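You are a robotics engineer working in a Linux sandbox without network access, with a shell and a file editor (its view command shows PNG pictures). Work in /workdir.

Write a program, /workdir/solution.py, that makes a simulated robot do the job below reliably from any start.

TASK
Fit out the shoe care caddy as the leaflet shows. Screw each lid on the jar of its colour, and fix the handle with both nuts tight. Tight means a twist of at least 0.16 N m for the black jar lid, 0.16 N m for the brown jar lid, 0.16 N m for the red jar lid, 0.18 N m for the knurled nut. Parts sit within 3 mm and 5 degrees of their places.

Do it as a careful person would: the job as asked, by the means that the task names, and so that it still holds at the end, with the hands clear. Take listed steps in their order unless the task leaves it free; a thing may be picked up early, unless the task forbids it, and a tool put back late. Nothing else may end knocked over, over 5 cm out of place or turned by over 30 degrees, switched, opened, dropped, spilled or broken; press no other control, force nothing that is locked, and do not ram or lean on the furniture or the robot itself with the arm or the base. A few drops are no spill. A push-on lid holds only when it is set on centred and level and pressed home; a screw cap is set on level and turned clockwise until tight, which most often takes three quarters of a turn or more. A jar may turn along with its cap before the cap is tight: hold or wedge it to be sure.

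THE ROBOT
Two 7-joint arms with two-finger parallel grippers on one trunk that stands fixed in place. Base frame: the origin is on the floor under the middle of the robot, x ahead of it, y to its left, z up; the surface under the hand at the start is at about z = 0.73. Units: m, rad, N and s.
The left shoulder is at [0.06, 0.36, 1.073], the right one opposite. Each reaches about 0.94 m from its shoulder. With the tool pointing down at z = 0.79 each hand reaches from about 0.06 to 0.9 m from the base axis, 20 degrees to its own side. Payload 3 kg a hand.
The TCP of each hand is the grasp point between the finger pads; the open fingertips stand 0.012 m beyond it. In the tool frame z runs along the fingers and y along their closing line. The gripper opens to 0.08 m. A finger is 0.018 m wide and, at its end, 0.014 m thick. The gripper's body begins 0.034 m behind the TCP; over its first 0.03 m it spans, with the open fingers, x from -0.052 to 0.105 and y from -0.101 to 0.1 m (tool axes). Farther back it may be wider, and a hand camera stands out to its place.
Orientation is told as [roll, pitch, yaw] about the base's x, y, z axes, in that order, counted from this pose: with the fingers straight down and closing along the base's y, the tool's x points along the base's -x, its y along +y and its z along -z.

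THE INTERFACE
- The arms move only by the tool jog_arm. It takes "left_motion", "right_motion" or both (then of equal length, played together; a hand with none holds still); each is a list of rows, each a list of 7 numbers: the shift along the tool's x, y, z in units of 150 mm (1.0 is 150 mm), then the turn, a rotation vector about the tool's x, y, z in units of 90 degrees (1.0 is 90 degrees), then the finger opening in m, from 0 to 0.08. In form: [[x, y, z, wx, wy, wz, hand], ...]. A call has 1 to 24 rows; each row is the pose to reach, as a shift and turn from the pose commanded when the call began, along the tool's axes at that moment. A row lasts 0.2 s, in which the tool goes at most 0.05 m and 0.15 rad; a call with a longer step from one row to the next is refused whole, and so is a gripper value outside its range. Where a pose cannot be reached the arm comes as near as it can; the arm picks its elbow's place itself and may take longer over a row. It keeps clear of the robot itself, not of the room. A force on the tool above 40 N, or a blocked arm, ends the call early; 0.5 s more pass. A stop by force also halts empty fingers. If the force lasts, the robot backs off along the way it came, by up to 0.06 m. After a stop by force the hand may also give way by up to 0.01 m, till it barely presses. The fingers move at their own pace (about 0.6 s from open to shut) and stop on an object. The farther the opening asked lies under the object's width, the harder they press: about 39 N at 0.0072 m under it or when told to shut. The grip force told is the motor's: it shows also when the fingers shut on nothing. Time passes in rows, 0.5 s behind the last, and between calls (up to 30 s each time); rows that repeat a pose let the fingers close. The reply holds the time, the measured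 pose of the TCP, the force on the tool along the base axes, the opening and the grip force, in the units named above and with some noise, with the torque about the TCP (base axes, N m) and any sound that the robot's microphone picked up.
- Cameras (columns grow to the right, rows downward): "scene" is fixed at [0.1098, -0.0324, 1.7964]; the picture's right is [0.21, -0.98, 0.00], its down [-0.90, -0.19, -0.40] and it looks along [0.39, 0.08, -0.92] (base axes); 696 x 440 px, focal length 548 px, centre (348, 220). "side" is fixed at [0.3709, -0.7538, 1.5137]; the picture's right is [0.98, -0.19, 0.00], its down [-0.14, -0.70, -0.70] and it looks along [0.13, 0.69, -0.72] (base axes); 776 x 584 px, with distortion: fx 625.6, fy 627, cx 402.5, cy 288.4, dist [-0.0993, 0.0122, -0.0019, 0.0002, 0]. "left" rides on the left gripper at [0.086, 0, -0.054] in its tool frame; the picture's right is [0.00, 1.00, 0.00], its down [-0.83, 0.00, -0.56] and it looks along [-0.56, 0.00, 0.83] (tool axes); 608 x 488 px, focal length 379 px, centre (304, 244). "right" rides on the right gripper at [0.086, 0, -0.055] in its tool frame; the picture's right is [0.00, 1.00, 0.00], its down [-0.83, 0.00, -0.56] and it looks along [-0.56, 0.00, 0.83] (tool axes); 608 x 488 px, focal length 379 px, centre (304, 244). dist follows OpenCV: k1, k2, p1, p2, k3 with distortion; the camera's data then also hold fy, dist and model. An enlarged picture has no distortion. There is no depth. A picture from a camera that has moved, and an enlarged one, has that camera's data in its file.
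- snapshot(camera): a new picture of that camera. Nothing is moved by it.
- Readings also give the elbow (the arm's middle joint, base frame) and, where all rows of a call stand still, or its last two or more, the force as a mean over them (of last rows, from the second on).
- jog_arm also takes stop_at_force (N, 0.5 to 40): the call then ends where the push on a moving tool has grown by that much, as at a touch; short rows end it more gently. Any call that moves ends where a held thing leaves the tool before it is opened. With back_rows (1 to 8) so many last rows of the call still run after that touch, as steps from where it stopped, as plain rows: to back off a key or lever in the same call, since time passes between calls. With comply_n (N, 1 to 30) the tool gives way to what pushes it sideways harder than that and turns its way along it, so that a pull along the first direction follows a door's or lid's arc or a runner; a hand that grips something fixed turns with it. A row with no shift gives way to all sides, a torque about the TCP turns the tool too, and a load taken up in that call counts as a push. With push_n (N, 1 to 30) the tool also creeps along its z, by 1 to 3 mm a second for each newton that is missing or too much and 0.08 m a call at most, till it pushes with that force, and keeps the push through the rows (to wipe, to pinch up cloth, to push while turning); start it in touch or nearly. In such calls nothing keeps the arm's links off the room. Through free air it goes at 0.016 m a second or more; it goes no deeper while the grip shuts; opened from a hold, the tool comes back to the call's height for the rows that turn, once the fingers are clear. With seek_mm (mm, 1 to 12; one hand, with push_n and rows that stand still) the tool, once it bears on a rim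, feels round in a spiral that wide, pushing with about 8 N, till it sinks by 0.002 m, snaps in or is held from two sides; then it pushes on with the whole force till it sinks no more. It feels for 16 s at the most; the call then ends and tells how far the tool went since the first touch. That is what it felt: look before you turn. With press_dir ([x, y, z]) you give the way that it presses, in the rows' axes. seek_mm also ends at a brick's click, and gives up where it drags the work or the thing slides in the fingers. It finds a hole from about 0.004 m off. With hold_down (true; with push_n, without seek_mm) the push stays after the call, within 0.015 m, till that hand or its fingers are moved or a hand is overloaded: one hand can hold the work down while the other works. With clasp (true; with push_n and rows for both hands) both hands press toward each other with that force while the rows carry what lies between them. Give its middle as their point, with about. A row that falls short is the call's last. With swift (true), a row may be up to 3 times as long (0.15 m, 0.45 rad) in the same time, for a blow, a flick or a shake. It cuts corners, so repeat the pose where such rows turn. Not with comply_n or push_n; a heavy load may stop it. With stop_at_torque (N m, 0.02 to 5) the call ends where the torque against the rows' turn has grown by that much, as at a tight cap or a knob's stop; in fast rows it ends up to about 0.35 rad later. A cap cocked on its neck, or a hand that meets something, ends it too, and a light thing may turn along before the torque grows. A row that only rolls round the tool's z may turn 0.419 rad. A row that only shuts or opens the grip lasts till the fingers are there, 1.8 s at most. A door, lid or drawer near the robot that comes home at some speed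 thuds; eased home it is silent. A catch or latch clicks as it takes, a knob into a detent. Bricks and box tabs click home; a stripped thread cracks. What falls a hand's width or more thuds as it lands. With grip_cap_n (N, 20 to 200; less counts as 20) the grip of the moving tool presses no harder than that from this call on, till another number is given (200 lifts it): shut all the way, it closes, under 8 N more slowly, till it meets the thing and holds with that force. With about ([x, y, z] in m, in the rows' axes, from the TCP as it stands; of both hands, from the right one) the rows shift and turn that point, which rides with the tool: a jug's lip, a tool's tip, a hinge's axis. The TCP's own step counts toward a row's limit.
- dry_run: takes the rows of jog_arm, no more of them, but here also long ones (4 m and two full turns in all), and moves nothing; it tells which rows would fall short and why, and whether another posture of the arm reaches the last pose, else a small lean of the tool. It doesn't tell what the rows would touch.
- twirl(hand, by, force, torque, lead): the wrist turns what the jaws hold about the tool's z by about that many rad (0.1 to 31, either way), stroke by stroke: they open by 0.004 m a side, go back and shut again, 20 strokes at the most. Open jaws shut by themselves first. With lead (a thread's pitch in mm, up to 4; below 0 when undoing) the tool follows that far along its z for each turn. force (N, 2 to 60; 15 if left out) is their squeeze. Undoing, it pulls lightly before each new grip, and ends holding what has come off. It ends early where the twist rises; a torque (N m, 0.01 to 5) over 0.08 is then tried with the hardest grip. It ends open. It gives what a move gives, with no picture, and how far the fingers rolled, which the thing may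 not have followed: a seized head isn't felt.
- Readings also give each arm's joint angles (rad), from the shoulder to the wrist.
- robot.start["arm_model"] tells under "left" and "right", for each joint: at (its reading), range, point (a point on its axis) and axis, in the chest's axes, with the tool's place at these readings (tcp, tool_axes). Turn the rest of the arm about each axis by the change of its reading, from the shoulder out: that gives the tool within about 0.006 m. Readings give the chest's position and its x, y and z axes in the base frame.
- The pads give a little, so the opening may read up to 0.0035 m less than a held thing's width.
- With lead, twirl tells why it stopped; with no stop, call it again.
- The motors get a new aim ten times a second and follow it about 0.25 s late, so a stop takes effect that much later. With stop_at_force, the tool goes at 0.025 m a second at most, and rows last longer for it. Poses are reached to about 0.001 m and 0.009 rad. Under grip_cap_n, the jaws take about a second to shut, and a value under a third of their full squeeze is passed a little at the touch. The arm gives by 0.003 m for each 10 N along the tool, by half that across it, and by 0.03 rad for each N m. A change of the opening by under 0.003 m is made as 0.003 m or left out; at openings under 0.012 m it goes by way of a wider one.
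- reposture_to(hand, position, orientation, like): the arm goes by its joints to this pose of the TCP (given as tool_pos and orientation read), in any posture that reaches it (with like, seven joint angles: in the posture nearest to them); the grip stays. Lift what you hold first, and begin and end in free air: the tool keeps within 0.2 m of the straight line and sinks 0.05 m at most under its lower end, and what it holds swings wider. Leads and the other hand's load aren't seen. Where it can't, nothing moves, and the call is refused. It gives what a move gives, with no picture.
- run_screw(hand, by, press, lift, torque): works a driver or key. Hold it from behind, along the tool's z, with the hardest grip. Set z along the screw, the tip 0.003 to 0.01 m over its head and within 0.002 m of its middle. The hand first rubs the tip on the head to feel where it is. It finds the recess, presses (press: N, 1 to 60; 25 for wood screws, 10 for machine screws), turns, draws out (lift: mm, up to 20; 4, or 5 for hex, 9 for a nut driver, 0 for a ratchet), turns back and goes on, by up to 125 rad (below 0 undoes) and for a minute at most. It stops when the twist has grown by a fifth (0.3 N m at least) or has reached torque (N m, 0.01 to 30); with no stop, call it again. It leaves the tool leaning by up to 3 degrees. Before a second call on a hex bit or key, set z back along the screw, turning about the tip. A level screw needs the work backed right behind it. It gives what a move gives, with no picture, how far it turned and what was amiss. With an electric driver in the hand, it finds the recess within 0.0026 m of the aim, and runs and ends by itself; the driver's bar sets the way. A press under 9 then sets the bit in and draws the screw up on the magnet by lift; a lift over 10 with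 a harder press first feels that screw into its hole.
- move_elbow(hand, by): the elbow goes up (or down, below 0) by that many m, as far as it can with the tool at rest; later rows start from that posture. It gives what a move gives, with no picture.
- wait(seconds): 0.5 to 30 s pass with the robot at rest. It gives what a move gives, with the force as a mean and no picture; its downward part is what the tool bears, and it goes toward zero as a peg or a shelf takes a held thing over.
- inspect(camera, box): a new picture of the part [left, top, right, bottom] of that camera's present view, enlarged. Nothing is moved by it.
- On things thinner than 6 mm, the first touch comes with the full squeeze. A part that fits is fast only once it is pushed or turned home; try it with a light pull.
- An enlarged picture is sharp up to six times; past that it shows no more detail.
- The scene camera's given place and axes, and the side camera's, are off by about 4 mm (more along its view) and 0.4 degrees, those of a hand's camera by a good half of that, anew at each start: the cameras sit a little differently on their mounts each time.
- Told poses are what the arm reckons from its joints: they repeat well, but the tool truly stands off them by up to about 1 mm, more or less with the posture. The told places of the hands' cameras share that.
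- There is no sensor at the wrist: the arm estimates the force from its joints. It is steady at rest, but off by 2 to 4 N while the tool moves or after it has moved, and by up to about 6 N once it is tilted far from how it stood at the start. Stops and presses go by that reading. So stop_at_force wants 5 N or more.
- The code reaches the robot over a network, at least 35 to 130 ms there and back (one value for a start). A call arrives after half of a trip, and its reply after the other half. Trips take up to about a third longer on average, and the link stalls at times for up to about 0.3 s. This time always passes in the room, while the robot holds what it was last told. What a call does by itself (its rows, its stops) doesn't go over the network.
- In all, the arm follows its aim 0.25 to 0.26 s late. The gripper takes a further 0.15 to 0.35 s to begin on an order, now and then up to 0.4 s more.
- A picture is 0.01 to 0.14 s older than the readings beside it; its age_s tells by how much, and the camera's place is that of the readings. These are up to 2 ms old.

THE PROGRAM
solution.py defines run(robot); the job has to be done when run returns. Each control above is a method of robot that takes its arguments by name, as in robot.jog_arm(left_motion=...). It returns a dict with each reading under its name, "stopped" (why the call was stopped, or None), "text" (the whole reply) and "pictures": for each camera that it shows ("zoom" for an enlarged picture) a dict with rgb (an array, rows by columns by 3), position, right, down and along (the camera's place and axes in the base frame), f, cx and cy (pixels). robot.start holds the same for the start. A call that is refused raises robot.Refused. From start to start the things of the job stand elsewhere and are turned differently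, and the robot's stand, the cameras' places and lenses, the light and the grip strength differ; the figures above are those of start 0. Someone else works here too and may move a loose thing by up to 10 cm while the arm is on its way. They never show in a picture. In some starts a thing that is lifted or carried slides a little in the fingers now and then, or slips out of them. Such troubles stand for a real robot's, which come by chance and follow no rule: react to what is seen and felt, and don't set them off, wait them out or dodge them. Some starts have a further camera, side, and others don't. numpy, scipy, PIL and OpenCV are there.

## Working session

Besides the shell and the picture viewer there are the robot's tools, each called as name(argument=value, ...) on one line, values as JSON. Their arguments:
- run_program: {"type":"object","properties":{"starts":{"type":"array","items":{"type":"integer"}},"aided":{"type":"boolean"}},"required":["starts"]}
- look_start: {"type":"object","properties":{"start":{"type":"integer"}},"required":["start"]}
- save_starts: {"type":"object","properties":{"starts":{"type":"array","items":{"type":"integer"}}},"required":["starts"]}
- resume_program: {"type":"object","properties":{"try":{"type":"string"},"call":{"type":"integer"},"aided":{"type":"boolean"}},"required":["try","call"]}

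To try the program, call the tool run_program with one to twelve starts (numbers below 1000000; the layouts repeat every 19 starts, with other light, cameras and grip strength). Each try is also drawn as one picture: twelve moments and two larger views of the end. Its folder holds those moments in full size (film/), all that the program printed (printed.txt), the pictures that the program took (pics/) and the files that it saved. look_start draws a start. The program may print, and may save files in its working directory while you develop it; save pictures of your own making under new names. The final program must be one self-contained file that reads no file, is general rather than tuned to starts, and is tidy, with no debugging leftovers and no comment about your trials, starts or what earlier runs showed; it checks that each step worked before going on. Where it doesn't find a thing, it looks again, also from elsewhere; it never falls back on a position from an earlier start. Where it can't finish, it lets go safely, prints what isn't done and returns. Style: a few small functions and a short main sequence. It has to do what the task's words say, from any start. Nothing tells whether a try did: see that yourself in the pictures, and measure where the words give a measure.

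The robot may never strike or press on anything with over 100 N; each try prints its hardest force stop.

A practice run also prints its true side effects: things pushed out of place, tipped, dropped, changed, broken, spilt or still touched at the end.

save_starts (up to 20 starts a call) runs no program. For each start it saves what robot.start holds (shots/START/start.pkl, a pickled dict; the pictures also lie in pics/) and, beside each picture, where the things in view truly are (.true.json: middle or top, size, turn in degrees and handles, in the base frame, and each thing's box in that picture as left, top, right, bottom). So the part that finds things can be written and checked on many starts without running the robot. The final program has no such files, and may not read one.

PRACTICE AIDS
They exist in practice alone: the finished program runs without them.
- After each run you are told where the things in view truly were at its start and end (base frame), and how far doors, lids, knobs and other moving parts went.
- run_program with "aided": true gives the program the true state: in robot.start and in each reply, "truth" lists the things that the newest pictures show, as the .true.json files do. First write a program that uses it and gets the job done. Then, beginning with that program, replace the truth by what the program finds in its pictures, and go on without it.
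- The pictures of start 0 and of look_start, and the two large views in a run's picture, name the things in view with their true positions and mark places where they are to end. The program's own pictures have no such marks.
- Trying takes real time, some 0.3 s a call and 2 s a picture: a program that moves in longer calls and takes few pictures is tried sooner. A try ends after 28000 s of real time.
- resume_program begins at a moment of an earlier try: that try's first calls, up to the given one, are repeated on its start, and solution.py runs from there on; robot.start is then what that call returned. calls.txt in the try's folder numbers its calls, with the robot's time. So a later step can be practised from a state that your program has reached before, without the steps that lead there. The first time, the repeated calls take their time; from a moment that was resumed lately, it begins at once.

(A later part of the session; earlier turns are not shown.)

```bash
cd /workdir; cat src/g_plan.py src/h_bench.py
```

```text
# ---------------------------------------------------------------- planning

Way = collections.namedtuple("Way", "cost hand hold take put")
NO_WAY = Way(np.inf, None, None, None, None)


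def ranked(bench, poses, opening, obstacles):
    """The tool poses at which the hand points downwards and is clear, with a cost for leaning and for being near things."""
    clear = [T for T in poses if T[2, 2] < -0.55 and clearance(T, opening, obstacles, 0.001) > 0.0003]
    return sorted(((0.006 / max(clearance(moved(T, UP * 0.008), opening, obstacles, 0.008), 0.0003) + 3 * (1 + T[2, 2])
                    + 2 * (clearance(T, opening, [(ROOM, bench.board)], 0.001) < 0), T) for T in clear), key=first)


def effort(hand, T):
    """The posture for a tool pose and what it costs; more on the other hand's side and where the hand has failed before."""
    q, cost = hand.posture(T)
    cost += np.interp(T[1, 3], [0.1, 0.15, 0.24], [0, 0.15, 1.5], right=np.inf) if hand.side == "right" else np.interp(T[1, 3], [-0.3, -0.1], [0.6, 0], left=np.inf)
    return q, cost + sum(np.abs(S - T)[:3, :3].max() < 0.4 and np.abs(S - T)[:3, 3].max() < 0.02 for S in hand.shunned)


def easiest(hand, options, opening, obstacles, like=None):
    """Of ranked poses, the one that suits this hand best and that it can come to from above and from behind.

    With `like`, a tool pose, one is preferred from which the wrist has little to turn."""
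    best, roll = (np.inf, None), None if like is None else hand.posture(like)[0][6]
    for cost, T in options:
        if cost < best[0]:
            q, awkward = effort(hand, T)
            cost += awkward + (0 if roll is None else 0.15 * abs(q[6] - roll))
            ways = [back(T, 0.03), back(T, 0.06), moved(T, UP * 0.03), moved(T, UP * 0.08), back(T, 0.12)]
            if (cost < best[0] and all(clearance(way, opening, obstacles, 0.001) > 0 for way in ways)
                    and all(np.isfinite(hand.posture(way)[1]) for way in (ways[-1], at_least(ways[-1], ALOFT), moved(T, UP * 0.12)))):
                best = cost, T
    return best


def landings(bench, part, goal, hold):
    """Ranked tool poses that put a part so held on the goal; better ones leave it in view, and a lid room to turn."""
    def hidden(T):
        marks = place(T @ inv(hold.T), part.shape.top - 0.055 * UP * (part.shape is DAUBER))
        return np.any([shape.hides(place(inv(S), marks), place(inv(S) @ T, MOUNT[:3, 3])) for shape, S in bench.things(part, part.on)
                       if shape in (CADDY, DAUBER)], 0).mean()

    def cramped(T):
        turned_on = (about(T[:3, 3], UP * angle) @ T for angle in (-0.5, -0.2, 0.2, 0.5) if part.shape is LID)
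        return sum(clearance(other, 0.066, bench.round_lid(part), 0.004) < 0.003 for other in turned_on)

    options = ranked(bench, [goal @ S @ hold.T for S in part.turns], hold.width + 0.006, bench.obstacles(part, part.on))
    return sorted(((cost + 3 * hidden(T) + 2 * cramped(T), T) for cost, T in options), key=first)


def grips(bench, part, hold):
    """Ranked tool poses that give this hold on the part as it lies."""
    return ranked(bench, [part.T @ S @ hold.T for S in part.turns], hold.gape, bench.obstacles(part))


def plan(bench, part):
    """The cheapest way for one hand to take the part straight to its spot."""
    best = NO_WAY
    for hold in sorted(part.holds, key=first):
        takes = grips(bench, part, hold) if hold.cost + 1.5 < best.cost else []
        puts = landings(bench, part, bench.over(part), hold) if takes and hold.cost + takes[0][0] + 0.75 < best.cost else []
        for hand in bench.hands:
            put_cost, put = easiest(hand, puts, hold.width + 0.006, bench.obstacles(part, part.on))
            take_cost, take = easiest(hand, takes if put is not None else [], hold.gape, bench.obstacles(part), put)
            best = min(best, Way(hold.cost + take_cost + put_cost, hand, hold, take, put), key=first)
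    return best


def endings(bench, part, hand):
    """The ways in which a hand that had got the part could put it on its spot, cheapest first."""
    ways = (Way(hold.cost + cost, hand, hold, None, put) for hold in part.holds for cost, put in
            [easiest(hand, landings(bench, part, bench.over(part), hold), hold.width + 0.006, bench.obstacles(part, part.on))])
    return sorted((way for way in ways if way.put is not None), key=first)[:5]


def meetings(bench, giver, other, point):
    """Poses of the giving hand that show a point of its load over the board's front, with both hands pointing inwards.

    `other`, the taking hand's pose, and the point are in the giver's tool frame."""
    apart = unit(UP - other[:3, 2])
    for yaw, roll in itertools.product((0, -0.6, 0.6), np.arange(12) * np.pi / 6):
        R = turn(UP * yaw) @ turn([np.sign(giver.points[0, 1]) * np.pi / 2, 0, 0]) @ turn(UP * roll) @ raised(apart)
        if max(R[2, 2], R[2] @ other[:3, 2]) < 0.1:
            yield 2 + R[2, 2] + R[2] @ other[:3, 2] + abs(yaw) / 2, pose(place(bench.board, [-0.11, 0, 0.25]) - R @ point, R)


def handover(bench, part, giver, held, width, ways):
    """The best of the other hand's `ways` on from the giver's fingers, and the pose at which the giver is to offer the part."""
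    best, fixed = (NO_WAY, None), bench.obstacles(part) + [(ROOM, bench.board)]
    pairs = [(way, held @ S @ way.hold.T) for way in ways for S in part.turns[::1 + len(part.turns) // 20]]
    pairs = [(way.cost + 0.01 / room + other[2, 2], way, other) for way, other in pairs if other[2, 2] < 0.6
             for room in [clearance(other, way.hold.gape, body(np.eye(4), width + 0.007))] if room > 0.003]
    for cost, way, other in sorted(pairs, key=first)[:8]:
        if all(clearance(back(other, away), way.hold.gape, body(back(np.eye(4), gone), width + 0.007)) > 0.002
               for away, gone in ((0.02, 0), (0.05, 0), (0, 0.02), (0, 0.05))):
            for lean, T in meetings(bench, giver, other, place(held, part.shape.middle)):
                total = cost + lean + sum(hand.posture(back(S, away))[1] for hand, S in ((giver, T), (way.hand, T @ other)) for away in (0, 0.12)) / 2
                if total < best[0].cost and min(clearance(T, width, fixed), clearance(T @ other, 0.08, fixed)) > 0.01:
                    best = way._replace(cost=total, take=T @ other), T
    return best


def picks(bench, part):
    """The ways in which a hand can pick the part up at all, cheapest first."""
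    options = [(hold, takes) for hold in part.holds + part.spare for takes in [grips(bench, part, hold)] if takes]
    options = sorted(options, key=lambda option: option[0].cost + option[1][0][0])[:150]
    ways = (Way(hold.cost + cost, hand, hold, take, None) for hold, takes in options for hand in bench.hands
            for cost, take in [easiest(hand, takes, hold.gape, bench.obstacles(part))])
    return sorted((way for way in ways if way.take is not None), key=first)


def plan_handover(bench, part, options):
    """The best of these picks from which the other hand can take the part on to its spot."""
    best = NO_WAY
    for giver, taker in (bench.hands, bench.hands[::-1]):
        ways = endings(bench, part, taker)
        for pick in [pick for pick in options if pick.hand is giver and ways][:40]:
            if pick.cost + ways[0].cost + 3.5 < best.cost:
                onward = handover(bench, part, giver, inv(pick.hold.T), pick.hold.width, ways)[0]
                best = min(best, pick._replace(cost=pick.cost + onward.cost), key=first)
    return best


def cells(points):
    return np.clip((points[:, :2] + [0.2, 0.8]) / 0.002, 0, 799).astype(np.int32)


def relief(bench, part):
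    """Maps of how high things stand, each wider than the last; a loose thing is allowed for everywhere."""
    heights = np.zeros((800, 800), np.float32)
    solids = [place(T, solid.corners) for shape, T in bench.things(part) for solid in shape.solids]
    for corners in sorted(solids, key=lambda corners: corners[:, 2].max()):
        cv2.fillConvexPoly(heights, cv2.convexHull(cells(corners)[:, ::-1].copy()), corners[:, 2].max())
    return [cv2.dilate(np.maximum(heights, bench.board[2, 3] + 0.046), np.ones((size, size))) for size in range(1, 14, 2)]


def arch(bench, hand, part, goal):
    """Tool poses that take the held part to above a tool pose: low, so round tall things rather than over them."""
    maps, direct = relief(bench, part), hand.arc(goal)
    points = np.vstack([place(hand.held, part.shape.cloud), fingers(round(hand.opening * 1000)).cloud, PALM.cloud])

    def lowest(T):
        cloud, heights = place(T, points), maps[min(int(np.linalg.norm((T - goal)[:2, 3]) / 0.008), 6)]
        return T[2, 3] + 0.012 + np.max(heights[tuple(cells(cloud).T)] - cloud[:, 2])

    bulge, paths = np.minimum(2.5 * np.sin(np.linspace(0, np.pi, len(direct))), 1), []
    for aside, twist in itertools.product((0, -0.03, -0.06, -0.09, -0.12, 0.05, 0.1), (0, 0.3, -0.3)):
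        path = [pose(T[:3, 3] + aside * share * bench.board[:3, 0], turn(UP * twist * share) @ T[:3, :3]) for T, share in zip(direct, bulge)]
        need = [lowest(T) for T in path]
        need[0], need[-1] = max(need[0], hand.T[2, 3]), max(need[-1], goal[2, 3])
        need = [min(max(need[:k + 2]), max(need[max(k - 1, 0):])) for k in range(len(path))]
        outside = np.mean([max(-0.14 - bench.on_board(part, T @ hand.held)[0], 0) for T in path])
        paths.append((max(need) + np.mean(need) + 0.4 * abs(aside) + 0.05 * abs(twist) + 2 * outside,
                      [moved(T, UP * (height - T[2, 3])) for T, height in zip(path, need)]))
    return next(path for _, path in sorted(paths, key=first) if path is paths[0][1]
                or all(hand.posture(T)[1] < 2 and clearance(T, 0.08, [(ROOM, bench.board)]) > 0 for T in path[3:-3:3]))


def free_spots(bench, part, R=np.eye(3)):
    """Poses on the front of the board at which the part, turned by R, has room."""
    for y, x in itertools.product((0, 0.055, -0.055, 0.17, -0.17, 0.25, 0.33), (-0.125, -0.188)):
        T = bench.board @ pose([x, y, 0]) @ resting(part.shape, R)
        if spacing(part.shape, T, bench.obstacles(part)[2:]) > 0.008:
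            yield T


def flat_spots(bench, part):
    """Free poses at which the part rests on the side that is lowest now, those first at which it lies along the board."""
    axis = np.argmax(np.abs(part.T[2, :3]))
    turns = [turn(UP * yaw) @ raised(np.eye(3)[axis] * np.sign(part.T[2, axis])) for yaw in np.arange(4) * np.pi / 2]
    return (T for R in sorted(turns, key=lambda R: np.ptp(part.shape.cloud @ R[0])) for T in free_spots(bench, part, R))


def footings(part, held):
    """Turns at which a part so held can be let go to land on its foot, with a cost for tilt, for lean and for lying across the board."""
    turns = [(lean, downward(yaw, lean) @ held[:3, :3]) for yaw in np.arange(8) * np.pi / 4 for lean in np.arange(-2, 7) * 0.15]
    return sorted(((4 * max(tilt(R) - 0.15, 0) + abs(lean) + 20 * (part.sides < 5) * np.ptp(part.shape.cloud @ R[0]), R) for lean, R in turns
                   if tilt(R) < 0.85 and part.shape not in (LONG, SHORT, DAUBER)), key=first)


def standing_spots(bench, part, held):
    return (T for _, R in footings(part, held) for T in free_spots(bench, part, R))


def roomier(bench, part):
    """A short level shift, of those that are free for the part and not towards the table's edge, that gives room to take it."""
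    obstacles = bench.obstacles(part)
    poses = [(T, hold.gape) for hold in part.spare for S in part.turns for T in [part.T @ S @ hold.T] if T[2, 2] < -0.92 and abs(T[2, 1]) < 0.3]
    poses = [(T, gape) for T, gape in poses if clearance(T, gape, obstacles[:2], 0.001) > 0]

    def free(shift):
        return (bench.on_board(part, moved(part.T, shift))[0] > min(bench.on_board(part, part.T)[0] - 0.001, -0.17)
                and all(spacing(part.shape, moved(part.T, share * shift + UP * 0.003), obstacles) > -0.001 for share in (0.3, 0.6, 1)))

    def room(shift):
        gaps = sorted(max(clearance(moved(T, shift), gape, obstacles[2:], 0.005), 0) for T, gape in poses[::1 + len(poses) // 100])
        return sum(gaps[-5:]) + 0.3 * spacing(part.shape, moved(part.T, shift), obstacles[2:]) - 0.08 * np.linalg.norm(shift)

    shifts = (bench.board[:3, :3] @ [x, y, 0] / 1000 for x in (0, -8, 8, -18, 18, -30, 30, -60, 60) for y in (0, -12, 12, -30, 30, -60, 60) if x or y)
    return max(filter(free, shifts), key=room, default=None)


def route(bench, part):
    """A way for the part and what follows the take.

    That is to "insert" it, to "stand" it where it can be taken better, to "pass" it to the other hand, or to "lay" it in a free place."""
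    way = plan(bench, part)
    if way.hand:
        return way, "insert"
    options = picks(bench, part)
    stands = [(way.cost + cost, way) for way in options for cost, _ in footings(part, inv(way.hold.T))[:1]]
    if stands:
        return min(stands, key=first)[1], "stand"
    way = plan_handover(bench, part, options)
    return (way, "pass") if way.hand else ((options + [NO_WAY])[0], "lay")


# ---------------------------------------------------------------- the bench

class Bench:
    """The two hands and what they know of the things on the table."""

    def __init__(self, robot):
        self.robot, self.parts = robot, kit()
        self.hands = self.right, self.left = Hand(robot, "right"), Hand(robot, "left")
        self.board = self.caddy = None
        self.shoved, self.offering = False, []

    def things(self, *but):
        return [(CADDY, self.caddy)] + [(part.shape, part.T) for part in self.parts if part not in but and part.T is not None] + self.offering

    def obstacles(self, *but):
        return [(BOARD, self.board), (TABLE, self.board), (RACKS, self.board), *self.things(*but)]

    def round_lid(self, lid):
        """What stands high enough to be in the way of fingers that turn a lid."""
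        return [thing for thing in self.things(lid, lid.on) if thing[0] not in (LONG, SHORT)]

    def goal(self, part):
        """Where the part is to go: on the part that takes it, if there is one."""
        return part.on.T @ inv(part.on.spot) @ part.spot if part.on else self.caddy @ part.spot

    def over(self, part):
        """Where the part is let go."""
        return moved(self.goal(part), UP * part.drop)

    def use(self, hand):
        """Park the other hand, out of this one's way, unless it holds something."""
        for other in self.hands:
            if other is not hand and other.held is None and np.linalg.norm(other.T[:3, 3] - PARKED[other.side][:3, 3]) > 0.02:
                other.travel(PARKED[other.side], 0.08)
        return hand

    def find_caddy(self):
        hand = self.use(self.right)
        for y in (0, -0.15, 0.1):
            hand.travel(vantage(np.array([0.52, y, TOP]), 0.48, 0, 0.25), 0.08)
            views = [hand.look()]
            guesses = Sweep(views, [0.25, -0.4, TOP], [0.9, 0.4, TOP]).search(CADDY, np.arange(-0.6, 0.61, 0.03), 1)
            share, T = max((fit(CADDY, T, views, 0.005, (0.01, 0.01, 0.001, 0.002, 0.002, 0.05))[::-1] for T in guesses[:4]), key=first)
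            if share > 0.65:
                return T
        raise Trouble("the caddy is not to be seen")

    def calibrate(self, hand):
        """From views of the caddy all round, find how the camera sits on the hand and what colour it gives the board."""
        views = self.use(hand).look_round(place(self.caddy, [-0.01, 0, 0.02]), 0.3, self.board)
        spread = (0.01, 0.01, 0.004, 0.002, 0.002, 0.03)
        for reach in (0.004, 0.002, 0.007):
            for view in views:
                view.T = view.told
            T, share = fit(CADDY, fit(CADDY, self.caddy, views, reach, spread)[0], views, 0.003, spread, mount=(0.002, 0.004))
            if share > 0.7:
                self.board = self.caddy = T
                wood = place(T, np.mgrid[-0.2:0.1:0.02, -0.38:0.38:0.02, 0:1].reshape(3, -1).T)
                hand.wood = np.median(np.vstack([view.tints(wood[view.shows(wood, self.things())]) for view in views]), 0)
                hand.correction = inv(views[0].told) @ views[0].T
                for view in views:
                    view.wood = hand.wood
                return views
        raise Trouble(f"the {hand.side} camera does not agree with itself about the caddy")

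    def on_board(self, part, T):
        """Where the middle of the part at this pose is, as x and y in the board's frame."""
        return place(inv(self.board) @ T, part.shape.middle)[:2]

    def look_at(self, x, y, distance, hand=None):
        """Views of a place given in the board's frame, by the hand on that side unless one is named."""
        target = place(self.board, [np.clip(x, -0.2, 0.06), np.clip(y, -0.4, 0.34), 0])
        return self.use(hand or (self.left if target[1] > 0.02 else self.right)).look_round(target, distance, self.board)

    def sweep(self, views, x=0.0, y=0.0, reach=0.6):
        return Sweep(views, self.board[:3, 3] + [max(x - reach, -0.3), max(y - reach, -0.65), -0.011],
                     self.board[:3, 3] + [min(x + reach, 0.36), min(y + reach, 0.58), 0])

    def survey(self):
        """Find the caddy, then the parts, large ones first."""
        self.board = self.caddy = self.find_caddy()
        for hand, y in zip(self.hands, (-0.28, 0.28)):
            hand.surveyed = self.calibrate(hand) + self.look_at(-0.07, y, 0.41, hand)
        sweep = self.sweep(self.right.surveyed + self.left.surveyed)
        for part in sorted(self.parts, key=lambda part: -part.shape.radius):
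            score, T = locate(part, sweep, self.things(part))
            part.T, part.sure = T if score > 0.4 else None, score > 0.62 and tilt(T) < 0.4

    def spot(self, part, views, guess, reach, *but):
        """The best score and pose for a part, however it may lie, within reach of a guess; `but` are parts of unknown place."""
        others, (x, y) = self.things(part, *but), self.on_board(part, guess)
        apart = self.things(part, part.on, *but)
        found = [judge(part, T, views, apart) for T in (guess, self.goal(part))] + [locate(part, self.sweep(views, x, y, reach), others)]
        maps = [news(view, others) for view in views]
        for novelty, T in itertools.islice(distinct(part, hunt(part.shape, views, maps, place(self.board, [x, y, 0]), reach)), 12):
            score, T = judge(part, T, views, apart if part.shape is LID else others)
            found.append((score + 0.5 * max(novelty - 0.2, 0) * bool(score), T))
        found = [(score - 0.1 * (spacing(part.shape, T, self.obstacles(part)) > 0.006), T) for score, T in found
                 if score > 0.3 and spacing(part.shape, T, self.obstacles()[:2]) > -0.004]
        if not found:
            return 0.0, guess
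        score, T = max(found, key=first)
        best = climb(part, turn_over(part, judge(part, T, views, apart), views, apart), views, apart)
        return max(score, best[0]) if views[0].former else best[0], best[1]

    def strayed(self, part, views):
        """The other loose parts that the views should show where they were, but do not."""
        return [other for other in self.parts if other is not part and other.T is not None and not other.inside
                and len(nearest(views, other.T[:3, 3], self.things())) > 2 and judge(other, other.T, views, self.things(other, part))[0] < 0.5]

    def leads(self, part):
        """Poses at which a part may be, each with the score that a closer look has to give it."""
        last = self.caddy if part.T is None else part.T
        if part.T is not None:
            yield last, 0.68
        again = (self.use(hand).look_again() for hand in self.hands[::-1 if last[1, 3] > 0.02 else 1])
        anew = (self.look_at(x, y, 0.4) for x in (-0.12, 0.15) for y in (0.3, 0, -0.3))
        for views in itertools.chain(again, anew):
            self.track(views, part)
            score, T = self.spot(part, views, last, 1.0, *self.strayed(part, views))
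            if score > 0.45:
                yield T, np.clip(1.2 - score, 0.48, 0.64)

    def search(self, part):
        """Find a part anew, and those next to it that it may have pushed. A place that turns up again needs less proof."""
        earlier = []
        for guess, enough in self.leads(part):
            views = self.look_at(*self.on_board(part, guess), 0.27)
            self.track(views, part)
            strayed = self.strayed(part, views)
            score, T = self.spot(part, views, guess, part.shape.radius + 0.06, *strayed)
            earlier.append(place(T, part.shape.middle))
            if score + 0.08 * sum(np.linalg.norm(point - earlier[-1]) < 0.005 for point in earlier[:-1]) > enough:
                part.T, part.sure = T, True
                part.inside = part.shape not in (LID, NUT) and self.within(part, 0.009, 12)
                for other in strayed:
                    if np.linalg.norm((other.T - T)[:3, 3]) < 0.15:
                        score, found = self.spot(other, views, other.T, other.shape.radius + 0.05)
                        other.T, other.sure = found if score > 0.5 else other.T, score > 0.68
                return
        raise Trouble(f"the {part.name} is not to be seen")

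    def confirm(self, part, guess, views):
        """Measure a part near a guess, whose height and tilt stand unless the views plainly tell otherwise."""
        others = self.things(part, part.on) if part.shape is LID else self.things(part)
        guess = levelled(guess, part.shape.middle) if tilt(guess) < 0.05 else guess
        T, share = refit(part.shape, guess, views, (0.003, 0.003, 0.0002, 0.002, 0.002, 0.1), (0.005, 0.005, 0.004, 0.05, 0.05, 0.1), others)
        part.sure = share > part.proof
        part.T = T if part.sure else guess
        part.inside = part.inside and part.sure and self.within(part, 0.009, 12)
        if not part.sure:
            part.proof = max(part.proof - 0.06, 0.42)
            raise Trouble(f"the {part.name} is not where it should be")

    def update(self, part, views, *but):
        """Follow a part that may have been slid a little, if the views show it well enough."""
        T, share = fit(part.shape, part.T, views, 0.004, (0.003, 0.003, 0.0002, 0.002, 0.002, 0.05), self.things(part, *but))
        part.T = T if share > 0.5 else part.T

    def shift_caddy(self, T):
        for part in self.parts:
            if part.inside:
                part.T = T @ inv(self.caddy) @ part.T
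        self.caddy = T

    def track(self, views, *but, reaches=(0.002, 0.006, 0.015)):
        """Measure the caddy anew, as it may have been shoved, and move along what is in it; tells whether it was seen."""
        for reach in reaches:
            T, share = fit(CADDY, self.caddy, views, reach, (reach, reach, 0.0005, 0.002, 0.002, 5 * reach), self.things(*but)[1:])
            if share > 0.6:
                self.shift_caddy(T)
                return True
        return False

    def review(self):
        """Measure the caddy and the loose parts in it from all round."""
        views = self.look_at(0, 0, 0.3)
        if not self.track(views):
            self.shift_caddy(self.find_caddy())
            self.track(views)
        self.shoved = False
        for part in self.parts:
            if part.inside and part.shape is BLOCK:
                self.update(part, views)
            elif part.inside and part.shape in (LID, SPONGE, BRUSH, DAUBER):
                with contextlib.suppress(Trouble):
                    self.confirm(part, part.T, views)

    def miss(self, part):
        """The shift and the turn that would take the part's middle to its place in the caddy."""
        goal = self.caddy @ part.spot
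        swings = [turn_of((goal @ S)[:3, :3] @ part.T[:3, :3].T) for S in part.turns]
        swing = min(swings, key=np.linalg.norm) if len(swings) < 5 else unit(np.cross(part.T[:3, 2], UP)) * tilt(part.T)
        return place(goal, part.shape.middle) - place(part.T, part.shape.middle), swing

    def within(self, part, distance, degrees):
        shift, swing = self.miss(part)
        return np.linalg.norm(shift * [1, 1, part.shape is not LID]) < distance and np.linalg.norm(swing) < np.radians(degrees)
```

```bash
cd /workdir; cat src/i_steps.py; cat dev/tail_drop.py dev/lg.sh
```

```text
# ---------------------------------------------------------------- handling

def in_hand(bench, hand, part, views):
    """Measure the held part in the tool frame: it is about as it was, unless it fits plainly better slid between the pads."""
    if hand.opening < 0.002:
        hand.held = None
        raise Trouble(f"the {part.name} has slipped out of the fingers")
    views = [view.on_tool(bench.things(part)) for view in views]
    shape = SQUEEZED if part.shape is SPONGE and hand.width > 0.05 else part.shape
    hand.held = refit(shape, hand.held, views, (0.001, 0.0005, 0.0005, 0.004, 0.006, 0.004), (0.01, 0.001, 0.01, 0.02, 0.15, 0.02),
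                      hinge=inv(hand.held)[:3, 3])[0]
    part.T = hand.T @ hand.held


def take(bench, part, way):
    """Come up to the part, looking at it on the way, and grip it."""
    hand, hold = bench.use(way.hand), way.hold
    hand.shunned.append(way.take)
    hand.travel(back(way.take, 0.12), hold.gape)
    views = [hand.look()]
    hand.jog(back(way.take, 0.06), rest=1)
    bench.confirm(part, way.take @ inv(hold.T), views + [hand.look()])
    grip = part.T @ hold.T
    if np.linalg.norm(grip[:3, 3] - way.take[:3, 3]) > 0.003 and clearance(grip, hold.gape, bench.obstacles(part)) < 0:
        raise Trouble(f"the {part.name} needs another hold")
    part.sure = part.inside = False
    hand.jog([back(grip, 0.04), grip], stop_at_force=8, rest=1)
    if np.linalg.norm(grip[:3, 3] - hand.T[:3, 3]) > 0.003:
        raise Trouble(f"the fingers met something on their way to the {part.name}")
    hand.jog(hand.T, 0.0, rest=2)
    if not 0.5 * hold.width < hand.opening < hold.width + 0.003:
        raise Trouble(f"the fingers did not close on the {part.name}")
    hand.held, hand.width = inv(hand.T) @ part.T, hold.width
    hand.shunned.pop()
    in_hand(bench, hand, part, [hand.look()])
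    return hand


def carry(bench, hand, part, goal):
    """Bring the held part over whatever is in the way and down to a tool pose; gives two views taken on the way down."""
    views = []
    for leg in (arch(bench, hand, part, goal), goal):
        stopped = hand.jog(leg, step=0.025, rest=2)
        part.T = hand.T @ hand.held
        if stopped or hand.opening < 0.002:
            raise Trouble(f"the {part.name} did not get there: {stopped}")
        views.append(hand.look())
    in_hand(bench, hand, part, views[-1:])
    return views


def lower(hand, path, feel=0):
    """Go down a path, as far as a touch allows, and feel for the way on within `feel` mm; tells whether it got near the end."""
    tare = hand.force
    hand.jog(path, step=0.005, stop_at_force=10, rest=1)
    if feel and hand.opening > 0.002 and hand.T[2, 3] > path[-1][2, 3] + 0.007:
        hand.jog(hand.T, rest=1, push_n=10, seek_mm=feel, press_dir=(-hand.T[2, :3]).tolist())
        hand.jog(hand.bearing(tare, 0), exact=True)
    return hand.T[2, 3] < path[-1][2, 3] + 0.007


def withdraw(bench, hand, part):
    """Draw the hand off and see where the part has come to rest."""
    views, start, guess = [], hand.T, part.T
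    for away in (0.05, 0.12):
        hand.jog(back(start, away), rest=2)
        views.append(hand.look())
    bench.shoved = part.inside and not bench.track(views)
    bench.confirm(part, guess, views)


def let_go(hand, part):
    part.T, hand.held = hand.T @ hand.held, None
    hand.release(hand.width + 0.007)


def way_in(part):
    """The last stretch to a part's spot, as poses in the spot's frame.

    The long divider comes down askew between the studs; a short one is laid against the long one before it meets the front wall."""
    if part.shape is LONG:
        steps = [(0, 38, 0.25), (0, 38, 0)]
    elif part.shape is SHORT:
        steps = [(-2.5, 52, 0), (-2.5, 40, 0), (1.3, 39, 0), (1.3, 27, 0)]
    else:
        steps = [(0, 1000 * part.drop + height, 0) for height in ((25, 12) if part.shape in (LID, NUT) else (46, 38))]
    return [pose([x / 1000, 0, z / 1000], turn(UP * yaw)) for x, z, yaw in [*steps, (steps[-1][0], 1000 * part.drop, 0)]]


def centre(bench, hand, dauber):
    """Draw the block to its place by a held dauber that stands in it, going past by as much as the dauber can lean."""
    dauber.T = hand.T @ hand.held
    shift = bench.miss(dauber)[0] * [1, 1, 0]
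    goal = moved(hand.T, shift)
    if np.linalg.norm(shift) > 0.0012:
        hand.jog(moved(goal, 0.002 * unit(shift)), stop_at_force=10, rest=1)
        hand.settle(goal, 0.0005)


def insert(bench, hand, part, put):
    """Carry the held part to the caddy, lower it onto its spot and let go."""
    facing = min(part.turns, key=lambda S: np.linalg.norm((bench.goal(part) @ S - put @ hand.held)[:3, :3]))
    steps = way_in(part)
    hand.shunned.append(put)
    views = carry(bench, hand, part, bench.goal(part) @ steps[0] @ facing @ inv(hand.held))
    for feel in (3, 4.5, 6):
        for view in views:
            view.screens.append((part.shape, view.told @ inv(MOUNT) @ hand.held))
        bench.shoved = not bench.track(views, part)
        if bench.shoved:
            raise Trouble("the caddy is not where it was")
        if part.shape is DAUBER:
            bench.update(part.on, views, part)
        path = [bench.goal(part) @ step @ facing @ inv(hand.held) for step in steps]
        ends = (moved(path[-1], UP * lift) for lift in np.arange(5) * 0.001)
        path[-1] = next((T for T in ends if clearance(moved(T, UP * 0.001), hand.opening + 0.004, bench.obstacles(part, part.on)) > 0), None)
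        if path[-1] is None:
            raise Trouble(f"the {part.name} sits badly in the fingers")
        hand.jog(path[0])
        hand.settle(path[1])
        if lower(hand, path[2:], feel if part.drop < 0 else 0):
            hand.shunned.pop()
            if part.shape is DAUBER:
                centre(bench, hand, part)
            let_go(hand, part)
            part.T = part.T @ inv(facing)
            part.T[2, 3] = part.T[2, 3] if part.shape in (LID, NUT) else bench.goal(part)[2, 3]
            return
        part.T = hand.T @ hand.held
        hand.jog(moved(hand.T, UP * (path[0][2, 3] - hand.T[2, 3])), rest=2)
        views = [hand.look()]
        in_hand(bench, hand, part, views)
    raise Trouble(f"the {part.name} does not go in")


def set_down(bench, hand, part, spots):
    """Put the held part on the first of these places that the hand can get to."""
    for spot in spots:
        options = landings(bench, part, moved(spot, UP * 0.002), Hold(0, inv(hand.held), hand.width, hand.width))
        put = easiest(hand, options, hand.width + 0.006, bench.obstacles(part), hand.T)[1]
        if put is not None:
            spot = put @ hand.held
            carry(bench, hand, part, moved(put, UP * 0.04))
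            lower(hand, [moved(spot @ inv(hand.held), -UP * 0.004)])
            let_go(hand, part)
            return withdraw(bench, hand, part)
    raise Trouble(f"there is no room to set the {part.name} down")


def pass_on(bench, giver, part):
    """Hand the held part over to the other hand; gives that hand's way."""
    taker = next(hand for hand in bench.hands if hand is not giver)
    planned = giver.held
    way, offer = handover(bench, part, giver, planned, giver.width, endings(bench, part, taker))
    if offer is None:
        raise Trouble(f"the {part.name} cannot be handed over")
    carry(bench, giver, part, offer)
    bench.offering = body(giver.T, giver.opening)
    take(bench, part, way._replace(take=part.T @ inv(offer @ planned) @ way.take))
    giver.held, bench.offering = None, []
    giver.release(giver.width + 0.007)
    giver.jog(back(giver.T, 0.12))
    bench.use(taker)
    return way


def slide(bench, part, motion):
    """Press on top of the part with the fingertips and slide it by this motion."""
    middle, obstacles, opening = place(part.T, part.shape.middle), bench.obstacles(part), 0.02 if part.shape is SPONGE else 0.0
    columns = ((pose(middle + UP * height, downward(yaw)) for height in np.arange(TIP, 0.1, 0.0005)) for yaw in np.arange(12) * np.pi / 6)
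    poses = [next(T for T in column if clearance(T, opening, [(part.shape, part.T)]) > 0.001) for column in columns]
    options = ranked(bench, [T for T in poses if clearance(motion @ T, opening, obstacles) > 0], opening, obstacles)
    (_, touch), hand = min(((easiest(hand, options, opening, obstacles), hand) for hand in bench.hands), key=lambda pair: pair[0][0])
    if touch is None:
        raise Trouble(f"no hand can get at the {part.name}")
    bench.use(hand).travel(moved(touch, UP * 0.06), opening)
    hand.jog(moved(touch, UP * 0.005), stop_at_force=8, rest=2)
    tare = hand.force
    hand.jog(moved(hand.T, -UP * 0.007), step=0.002, rest=1)
    for _ in range(2):
        hand.jog(hand.bearing(tare, 6), exact=True, rest=1)
    goal = motion @ hand.T
    if np.linalg.norm((goal - hand.T)[:3, 3]) > 0.006:
        hand.jog(goal, step=0.004, push_n=8)
    elif not hand.jog(goal, step=0.005, stop_at_force=15, rest=1):
        hand.settle(goal, 0.0005)
    hand.jog(moved(hand.T, UP * 0.01), exact=True)
    hand.jog(moved(hand.T, UP * 0.01), 0.06)
    part.T = motion @ part.T
    withdraw(bench, hand, part)


def nudge(bench, part):
    """Slide a part that is nearly in its place the rest of the way."""
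    shift, swing = bench.miss(part)
    slide(bench, part, pose(shift * [1, 1, 0]) @ about(place(part.T, part.shape.middle), UP * swing[2]))


def move(bench, part):
    """Take the part and put it on its spot, or first on a place from which that is possible."""
    way, step = route(bench, part)
    if not way.hand:
        shift, part.sure = roomier(bench, part), False
        if shift is None:
            raise Trouble(f"no hand can take the {part.name} as it lies")
        return slide(bench, part, pose(shift))
    seated = part.shape in (LID, NUT) and bench.within(part, 0.011, 8) or part.shape is DAUBER and part.inside
    hand = take(bench, part, way)
    if step == "stand":
        return set_down(bench, hand, part, standing_spots(bench, part, hand.held))
    if step == "lay":
        return set_down(bench, hand, part, flat_spots(bench, part))
    if step == "pass":
        way = pass_on(bench, hand, part)
    if seated:
        if part.shape is DAUBER:
            centre(bench, hand, part)
        let_go(hand, part)
    else:
        insert(bench, way.hand, part, way.put)
    if part.shape in (LID, NUT):
        (screw_lid if part.shape is LID else screw_nut)(bench, way.hand, part)
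    part.inside = True
    withdraw(bench, way.hand, part)


# ---------------------------------------------------------------- screwing

PITCH = 0.004
WIDE = 0.063


def gaze(bench, hand, part):
    """Measure a part that is being screwed on, and the caddy; gives the part's height over its seat."""
    views = [hand.look()]
    bench.track(views, reaches=(0.002,))
    part.T, share = refit(part.shape, levelled(part.T, part.shape.middle), views, (0.002, 0.002, 0.0007, 0.004, 0.004, 0.001),
                          (0.004, 0.004, 0.005, 0.02, 0.02, 0.001), bench.things(part, part.on))
    if share < 0.35:
        raise Trouble(f"the {part.name} is not where it should be")
    if part.on:
        part.on.T[:2, 3] = part.T[:2, 3]
    return part.T[2, 3] - (bench.caddy @ part.spot)[2, 3]


def lid_hold(bench, point, yaw):
    """The tool pose that holds a lid standing on this point, with the fingertips clear of the dividers."""
    return pose([*point[:2], max(point[2] + 0.0075, bench.caddy[2, 3] + 0.0553) + TIP], downward(yaw))


def window(bench, hand, lid):
    """The yaws, in clockwise order, through which the open hand can turn round the seated lid."""
    def free(angle):
        T = lid_hold(bench, (bench.caddy @ lid.spot)[:3, 3], heading(hand.T) + angle)
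        return (hand.range[6, 0] + 0.2 < hand.q[6] - hand.sign * angle < hand.range[6, 1] - 0.2
                and clearance(T, WIDE, bench.round_lid(lid), 0.004) > 0.003)

    runs = [list(run) for clear, run in itertools.groupby(np.arange(2.2, -2.2, -0.03), free) if clear]
    runs = [run for run in runs if len(run) > 7 and run[0] > -0.25 and run[-1] < 0.25]
    if not runs:
        raise Trouble(f"the hand has no room to turn the {lid.name}")
    return heading(hand.T) + np.linspace(runs[0][0], runs[0][-1], 2 + int(len(runs[0]) * 0.22))[:20]


def stroke(bench, hand, lid, yaws, push):
    """Grip the lid, slide its jar to the middle, press and turn, then open and turn back; gives the turn that it counts for."""
    tare, seat = hand.force, (bench.caddy @ lid.spot)[:3, 3]
    grip, centred = (lid_hold(bench, [*point[:2], lid.T[2, 3]], yaws[0]) for point in (lid.T[:3, 3], seat))
    hand.jog([grip, grip, grip, centred, moved(centred, -UP * GIVE * push)], [WIDE, 0, 0, 0, 0], step=0.004, rest=1, exact=True)
    if abs(hand.opening - 0.055) > 0.003:
        raise Trouble(f"the fingers did not close on the {lid.name}")
    start = hand.bearing(tare, push)
    path = [moved(about(start[:3, 3], UP * angle) @ start, UP * PITCH * angle / (2 * np.pi)) for angle in yaws - yaws[0]]
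    stopped = hand.jog(path, rest=1, exact=True, stop_at_torque=0.45)
    turned_by = -turn_of(hand.T[:3, :3] @ start[:3, :3].T)[2]
    lid.T[:3, 3] = *seat[:2], max(lid.T[2, 3] - PITCH * turned_by / (2 * np.pi), seat[2])
    eased = pose([*seat[:2], hand.T[2, 3]], hand.T[:3, :3])
    way_back = [lid_hold(bench, lid.T[:3, 3], yaw) for yaw in (yaws[0] - turned_by / 2, yaws[0])]
    hand.jog([eased, eased, eased, eased, *way_back], [0, 0, WIDE, WIDE, WIDE, WIDE], rest=1, exact=True)
    return max(turned_by, 1.3 if stopped else 0.2)


def screw_lid(bench, hand, lid):
    """Turn the lid till it sinks no more. Near its seat, press so hard that only a tight lid takes the jar along."""
    hand.jog(lid_hold(bench, lid.T[:3, 3], heading(hand.T)), WIDE, rest=1)
    yaws = window(bench, hand, lid)
    hand.jog([lid_hold(bench, lid.T[:3, 3], yaw) for yaw in np.linspace(heading(hand.T), yaws[0], 3)], rest=1)
    level, idle = gaze(bench, hand, lid), 0.0
    while level > 0.0035 or idle < 2.5:
        if idle > 10 or level > 0.012:
            raise Trouble(f"the {lid.name} does not run down")
        due = idle + 1.25
        while idle < due:
            idle += stroke(bench, hand, lid, yaws, 20 if level <= 0.0035 or idle > 2.5 else 9)
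        height = gaze(bench, hand, lid)
        if height < level - 0.0005:
            level, idle = height, 0.0
    for _ in range(3):
        if not bench.within(lid, 0.001, 5):
            stroke(bench, hand, lid, yaws[:1], 0)
            gaze(bench, hand, lid)


def screw_nut(bench, hand, nut):
    """Run the nut down, centring the hand on it between the spells."""
    gaze(bench, hand, nut)
    for spell in range(12):
        hand.jog(pose(nut.T[:3, 3] + UP * nut.holds[0].T[2, 3], downward(heading(hand.T))), rest=1)
        held = inv(hand.T) @ nut.T
        stopped = hand.read(bench.robot.twirl(hand=hand.side, by=9.0 if spell else 5.0, force=15, torque=0.3, lead=1.0))["stopped"]
        hand.jaws, nut.T = hand.opening, hand.T @ held
        if gaze(bench, hand, nut) < 0.002 and stopped and "torque asked" in stopped:
            return
    raise Trouble("the nut does not get tight")


# ---------------------------------------------------------------- the job

def back_off(bench, part, home=None):
    """Draw the empty hands up, and have a hand that still holds the part set it down: where it came from, or where there is room."""
    bench.offering = []
    for hand in sorted(bench.hands, key=lambda hand: hand.held is not None):
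        hand.jog(hand.T, rest=3)
        if hand.held is not None and hand.opening > 0.002:
            homes = [home] if home is not None and tilt(home) < 0.05 else []
            with contextlib.suppress(Trouble, bench.robot.Refused):
                set_down(bench, bench.use(hand), part, itertools.chain(homes, standing_spots(bench, part, hand.held), flat_spots(bench, part)))
        hand.held = None
        if hand.T[2, 3] < ALOFT - 0.03 or hand.T[2, 2] > -0.9:
            hand.jog(hand.T, min(max(hand.jaws, hand.opening + 0.008), 0.08), rest=2)
            hand.jog(back(hand.T, 0.06), stop_at_force=15)


def fit_in(bench, part):
    """Get one part onto its spot, finding it anew after each mishap."""
    trims, troubles = 0, collections.Counter()
    for _ in range(20):
        home = part.T
        try:
            if bench.shoved:
                bench.review()
            elif not part.sure:
                bench.search(part)
            elif not part.inside:
                move(bench, part)
            elif trims < 3 and not bench.within(part, part.slack, 3.5):
                trims += 1
                (move if part.shape in (LID, NUT, DAUBER) else nudge)(bench, part)
            else:
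                shift, swing = bench.miss(part)
                print(f"{part.name}: {1000 * np.linalg.norm(shift):.1f} mm and {np.degrees(np.linalg.norm(swing)):.1f} degrees off its place")
                return
        except (Trouble, bench.robot.Refused) as trouble:
            print(trouble)
            back_off(bench, part, home)
            troubles[str(trouble)] += 1
            if troubles[str(trouble)] > (1 if "not to be seen" in str(trouble) else 4):
                break
    raise Trouble(f"the {part.name} could not be fitted")


def run(robot):
    bench = Bench(robot)
    try:
        bench.survey()
        for index, part in enumerate(bench.parts):
            if part.shape is HANDLE:
                bench.review()
                for earlier in bench.parts[:index]:
                    if not (earlier.inside and bench.within(earlier, 0.0022, 4)):
                        fit_in(bench, earlier)
            fit_in(bench, part)
    except (Trouble, robot.Refused) as trouble:
        print(f"Stopping: {trouble}. Not done: {', '.join(part.name for part in bench.parts if not part.inside)}.")
    bench.use(None)


# ---- dev: let go of parts in mid-carry, to practise the recovery
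CFG=eval(open('/workdir/dev/drop.txt').read())
class Skip(Exception): pass
_RNG=[None]; _DROPPED=collections.Counter(); _TRUTH=[[]]
_call=_Robot.__getattr__
def _getattr(s,k):
    f=_call(s,k)
    def call(**a):
        r=f(**a)
        if r.get('truth'): _TRUTH[0]=r['truth']
        return r
    return call
_Robot.__getattr__=_getattr
_insert=insert
def insert(bench,hand,part,put):
    k=bench.parts.index(part)
    if _RNG[0] is None: _RNG[0]=np.random.default_rng(int(1e6*abs(bench.board[0,3])+CFG.get('seed',0)))
    if _DROPPED[k]<CFG['drop'].count(k):
        _DROPPED[k]+=1
        facing=min(part.turns,key=lambda S:np.linalg.norm((bench.goal(part)@S-put@hand.held)[:3,:3]))
        goal=bench.goal(part)@way_in(part)[0]@facing@inv(hand.held); path=[hand.T]+arch(bench,hand,part,goal)+[goal]
        L=np.r_[0,np.cumsum([np.linalg.norm((a-b)[:3,3])+.05*np.linalg.norm((a-b)[:3,:3]) for a,b in zip(path,path[1:])])]
        u=_RNG[0].uniform(*CFG.get('span',(.1,1)))*L[-1]; i=int(np.searchsorted(L,u)); f=(u-L[i-1])/(L[i]-L[i-1])
        end=moved(path[i-1],(path[i]-path[i-1])[:3,3]*f)@pose([0,0,0],turn(_RNG[0].normal(0,CFG.get('wobble',.08),3)*(u>.03)))
        hand.jog(path[1:i]+[end],rest=1); hand.jog(hand.T,min(hand.opening+.006,.08),rest=3); hand.jog(hand.T,0.0,rest=2)
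        part.T=hand.T@hand.held
        raise Trouble(f'DROP {part.name} at {(place(inv(bench.board)@part.T,part.shape.middle)*1000).round()}')
    return _insert(bench,hand,part,put)
_search=Bench.search
def _new_search(self,part):
    try: _search(self,part)
    except Trouble as e:
        if 'not to be seen' in str(e): raise Skip(e)
        raise
    finally:
        word=part.name.split()[-1]
        log('   truth',[(t['name'],(place(inv(self.board),t['centre'])*1000).round().tolist()) for t in _TRUTH[0] if t['name'].endswith(word) and 'centre' in t])
    m=place(part.T,part.shape.middle); d=min([np.linalg.norm(m-t['centre']) for t in _TRUTH[0] if t['name'].endswith(word) and 'centre' in t]+[9.999])
    print(f'found {(place(inv(self.board),m)*1000).round()} z{part.T[:3,2].round(1)} err {d*1000:.0f}')
Bench.search=_new_search
_route2=route; _NONE=collections.Counter()
def route(bench,part):
    w,step=_route2(bench,part)
    if step!='insert': print(step,w.hand and w.hand.side,w.hold and w.hold.width)
    if not w.hand:
        _NONE[id(part)]+=1
        if _NONE[id(part)]>3: raise Skip('no route')
    return w,step
_fit_in2=fit_in
def fit_in(bench,part):
    k=bench.parts.index(part)
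    if k>CFG['last']: raise Trouble('end of practice')
    if k in CFG.get('omit',()): return
    try: _fit_in2(bench,part)
    except (Skip,Trouble) as e:
        print('SKIP',part.name,e); back_off(bench,part)
        if part.shape in (LONG,BLOCK,HANDLE): raise Trouble('needed')
#!/bin/bash
# lg.sh RUN 'state pattern' nlines
awk "/$2/{p=1} p" /workdir/runs/$1*/log.txt | grep -v "look \(right\|left\)" | sed -e 's/jog_a //; s/stopped in row/row/; s/(\(right\|left\) hand)//; s/; the commanded.*//; s/  */ /g' -e "s/{'stop_at_force': \([0-9]*\)}/sf\1/; s/the force on the tool changed.*/TOUCH/" | cut -c1-${4:-170} | head -${3:-60}
```

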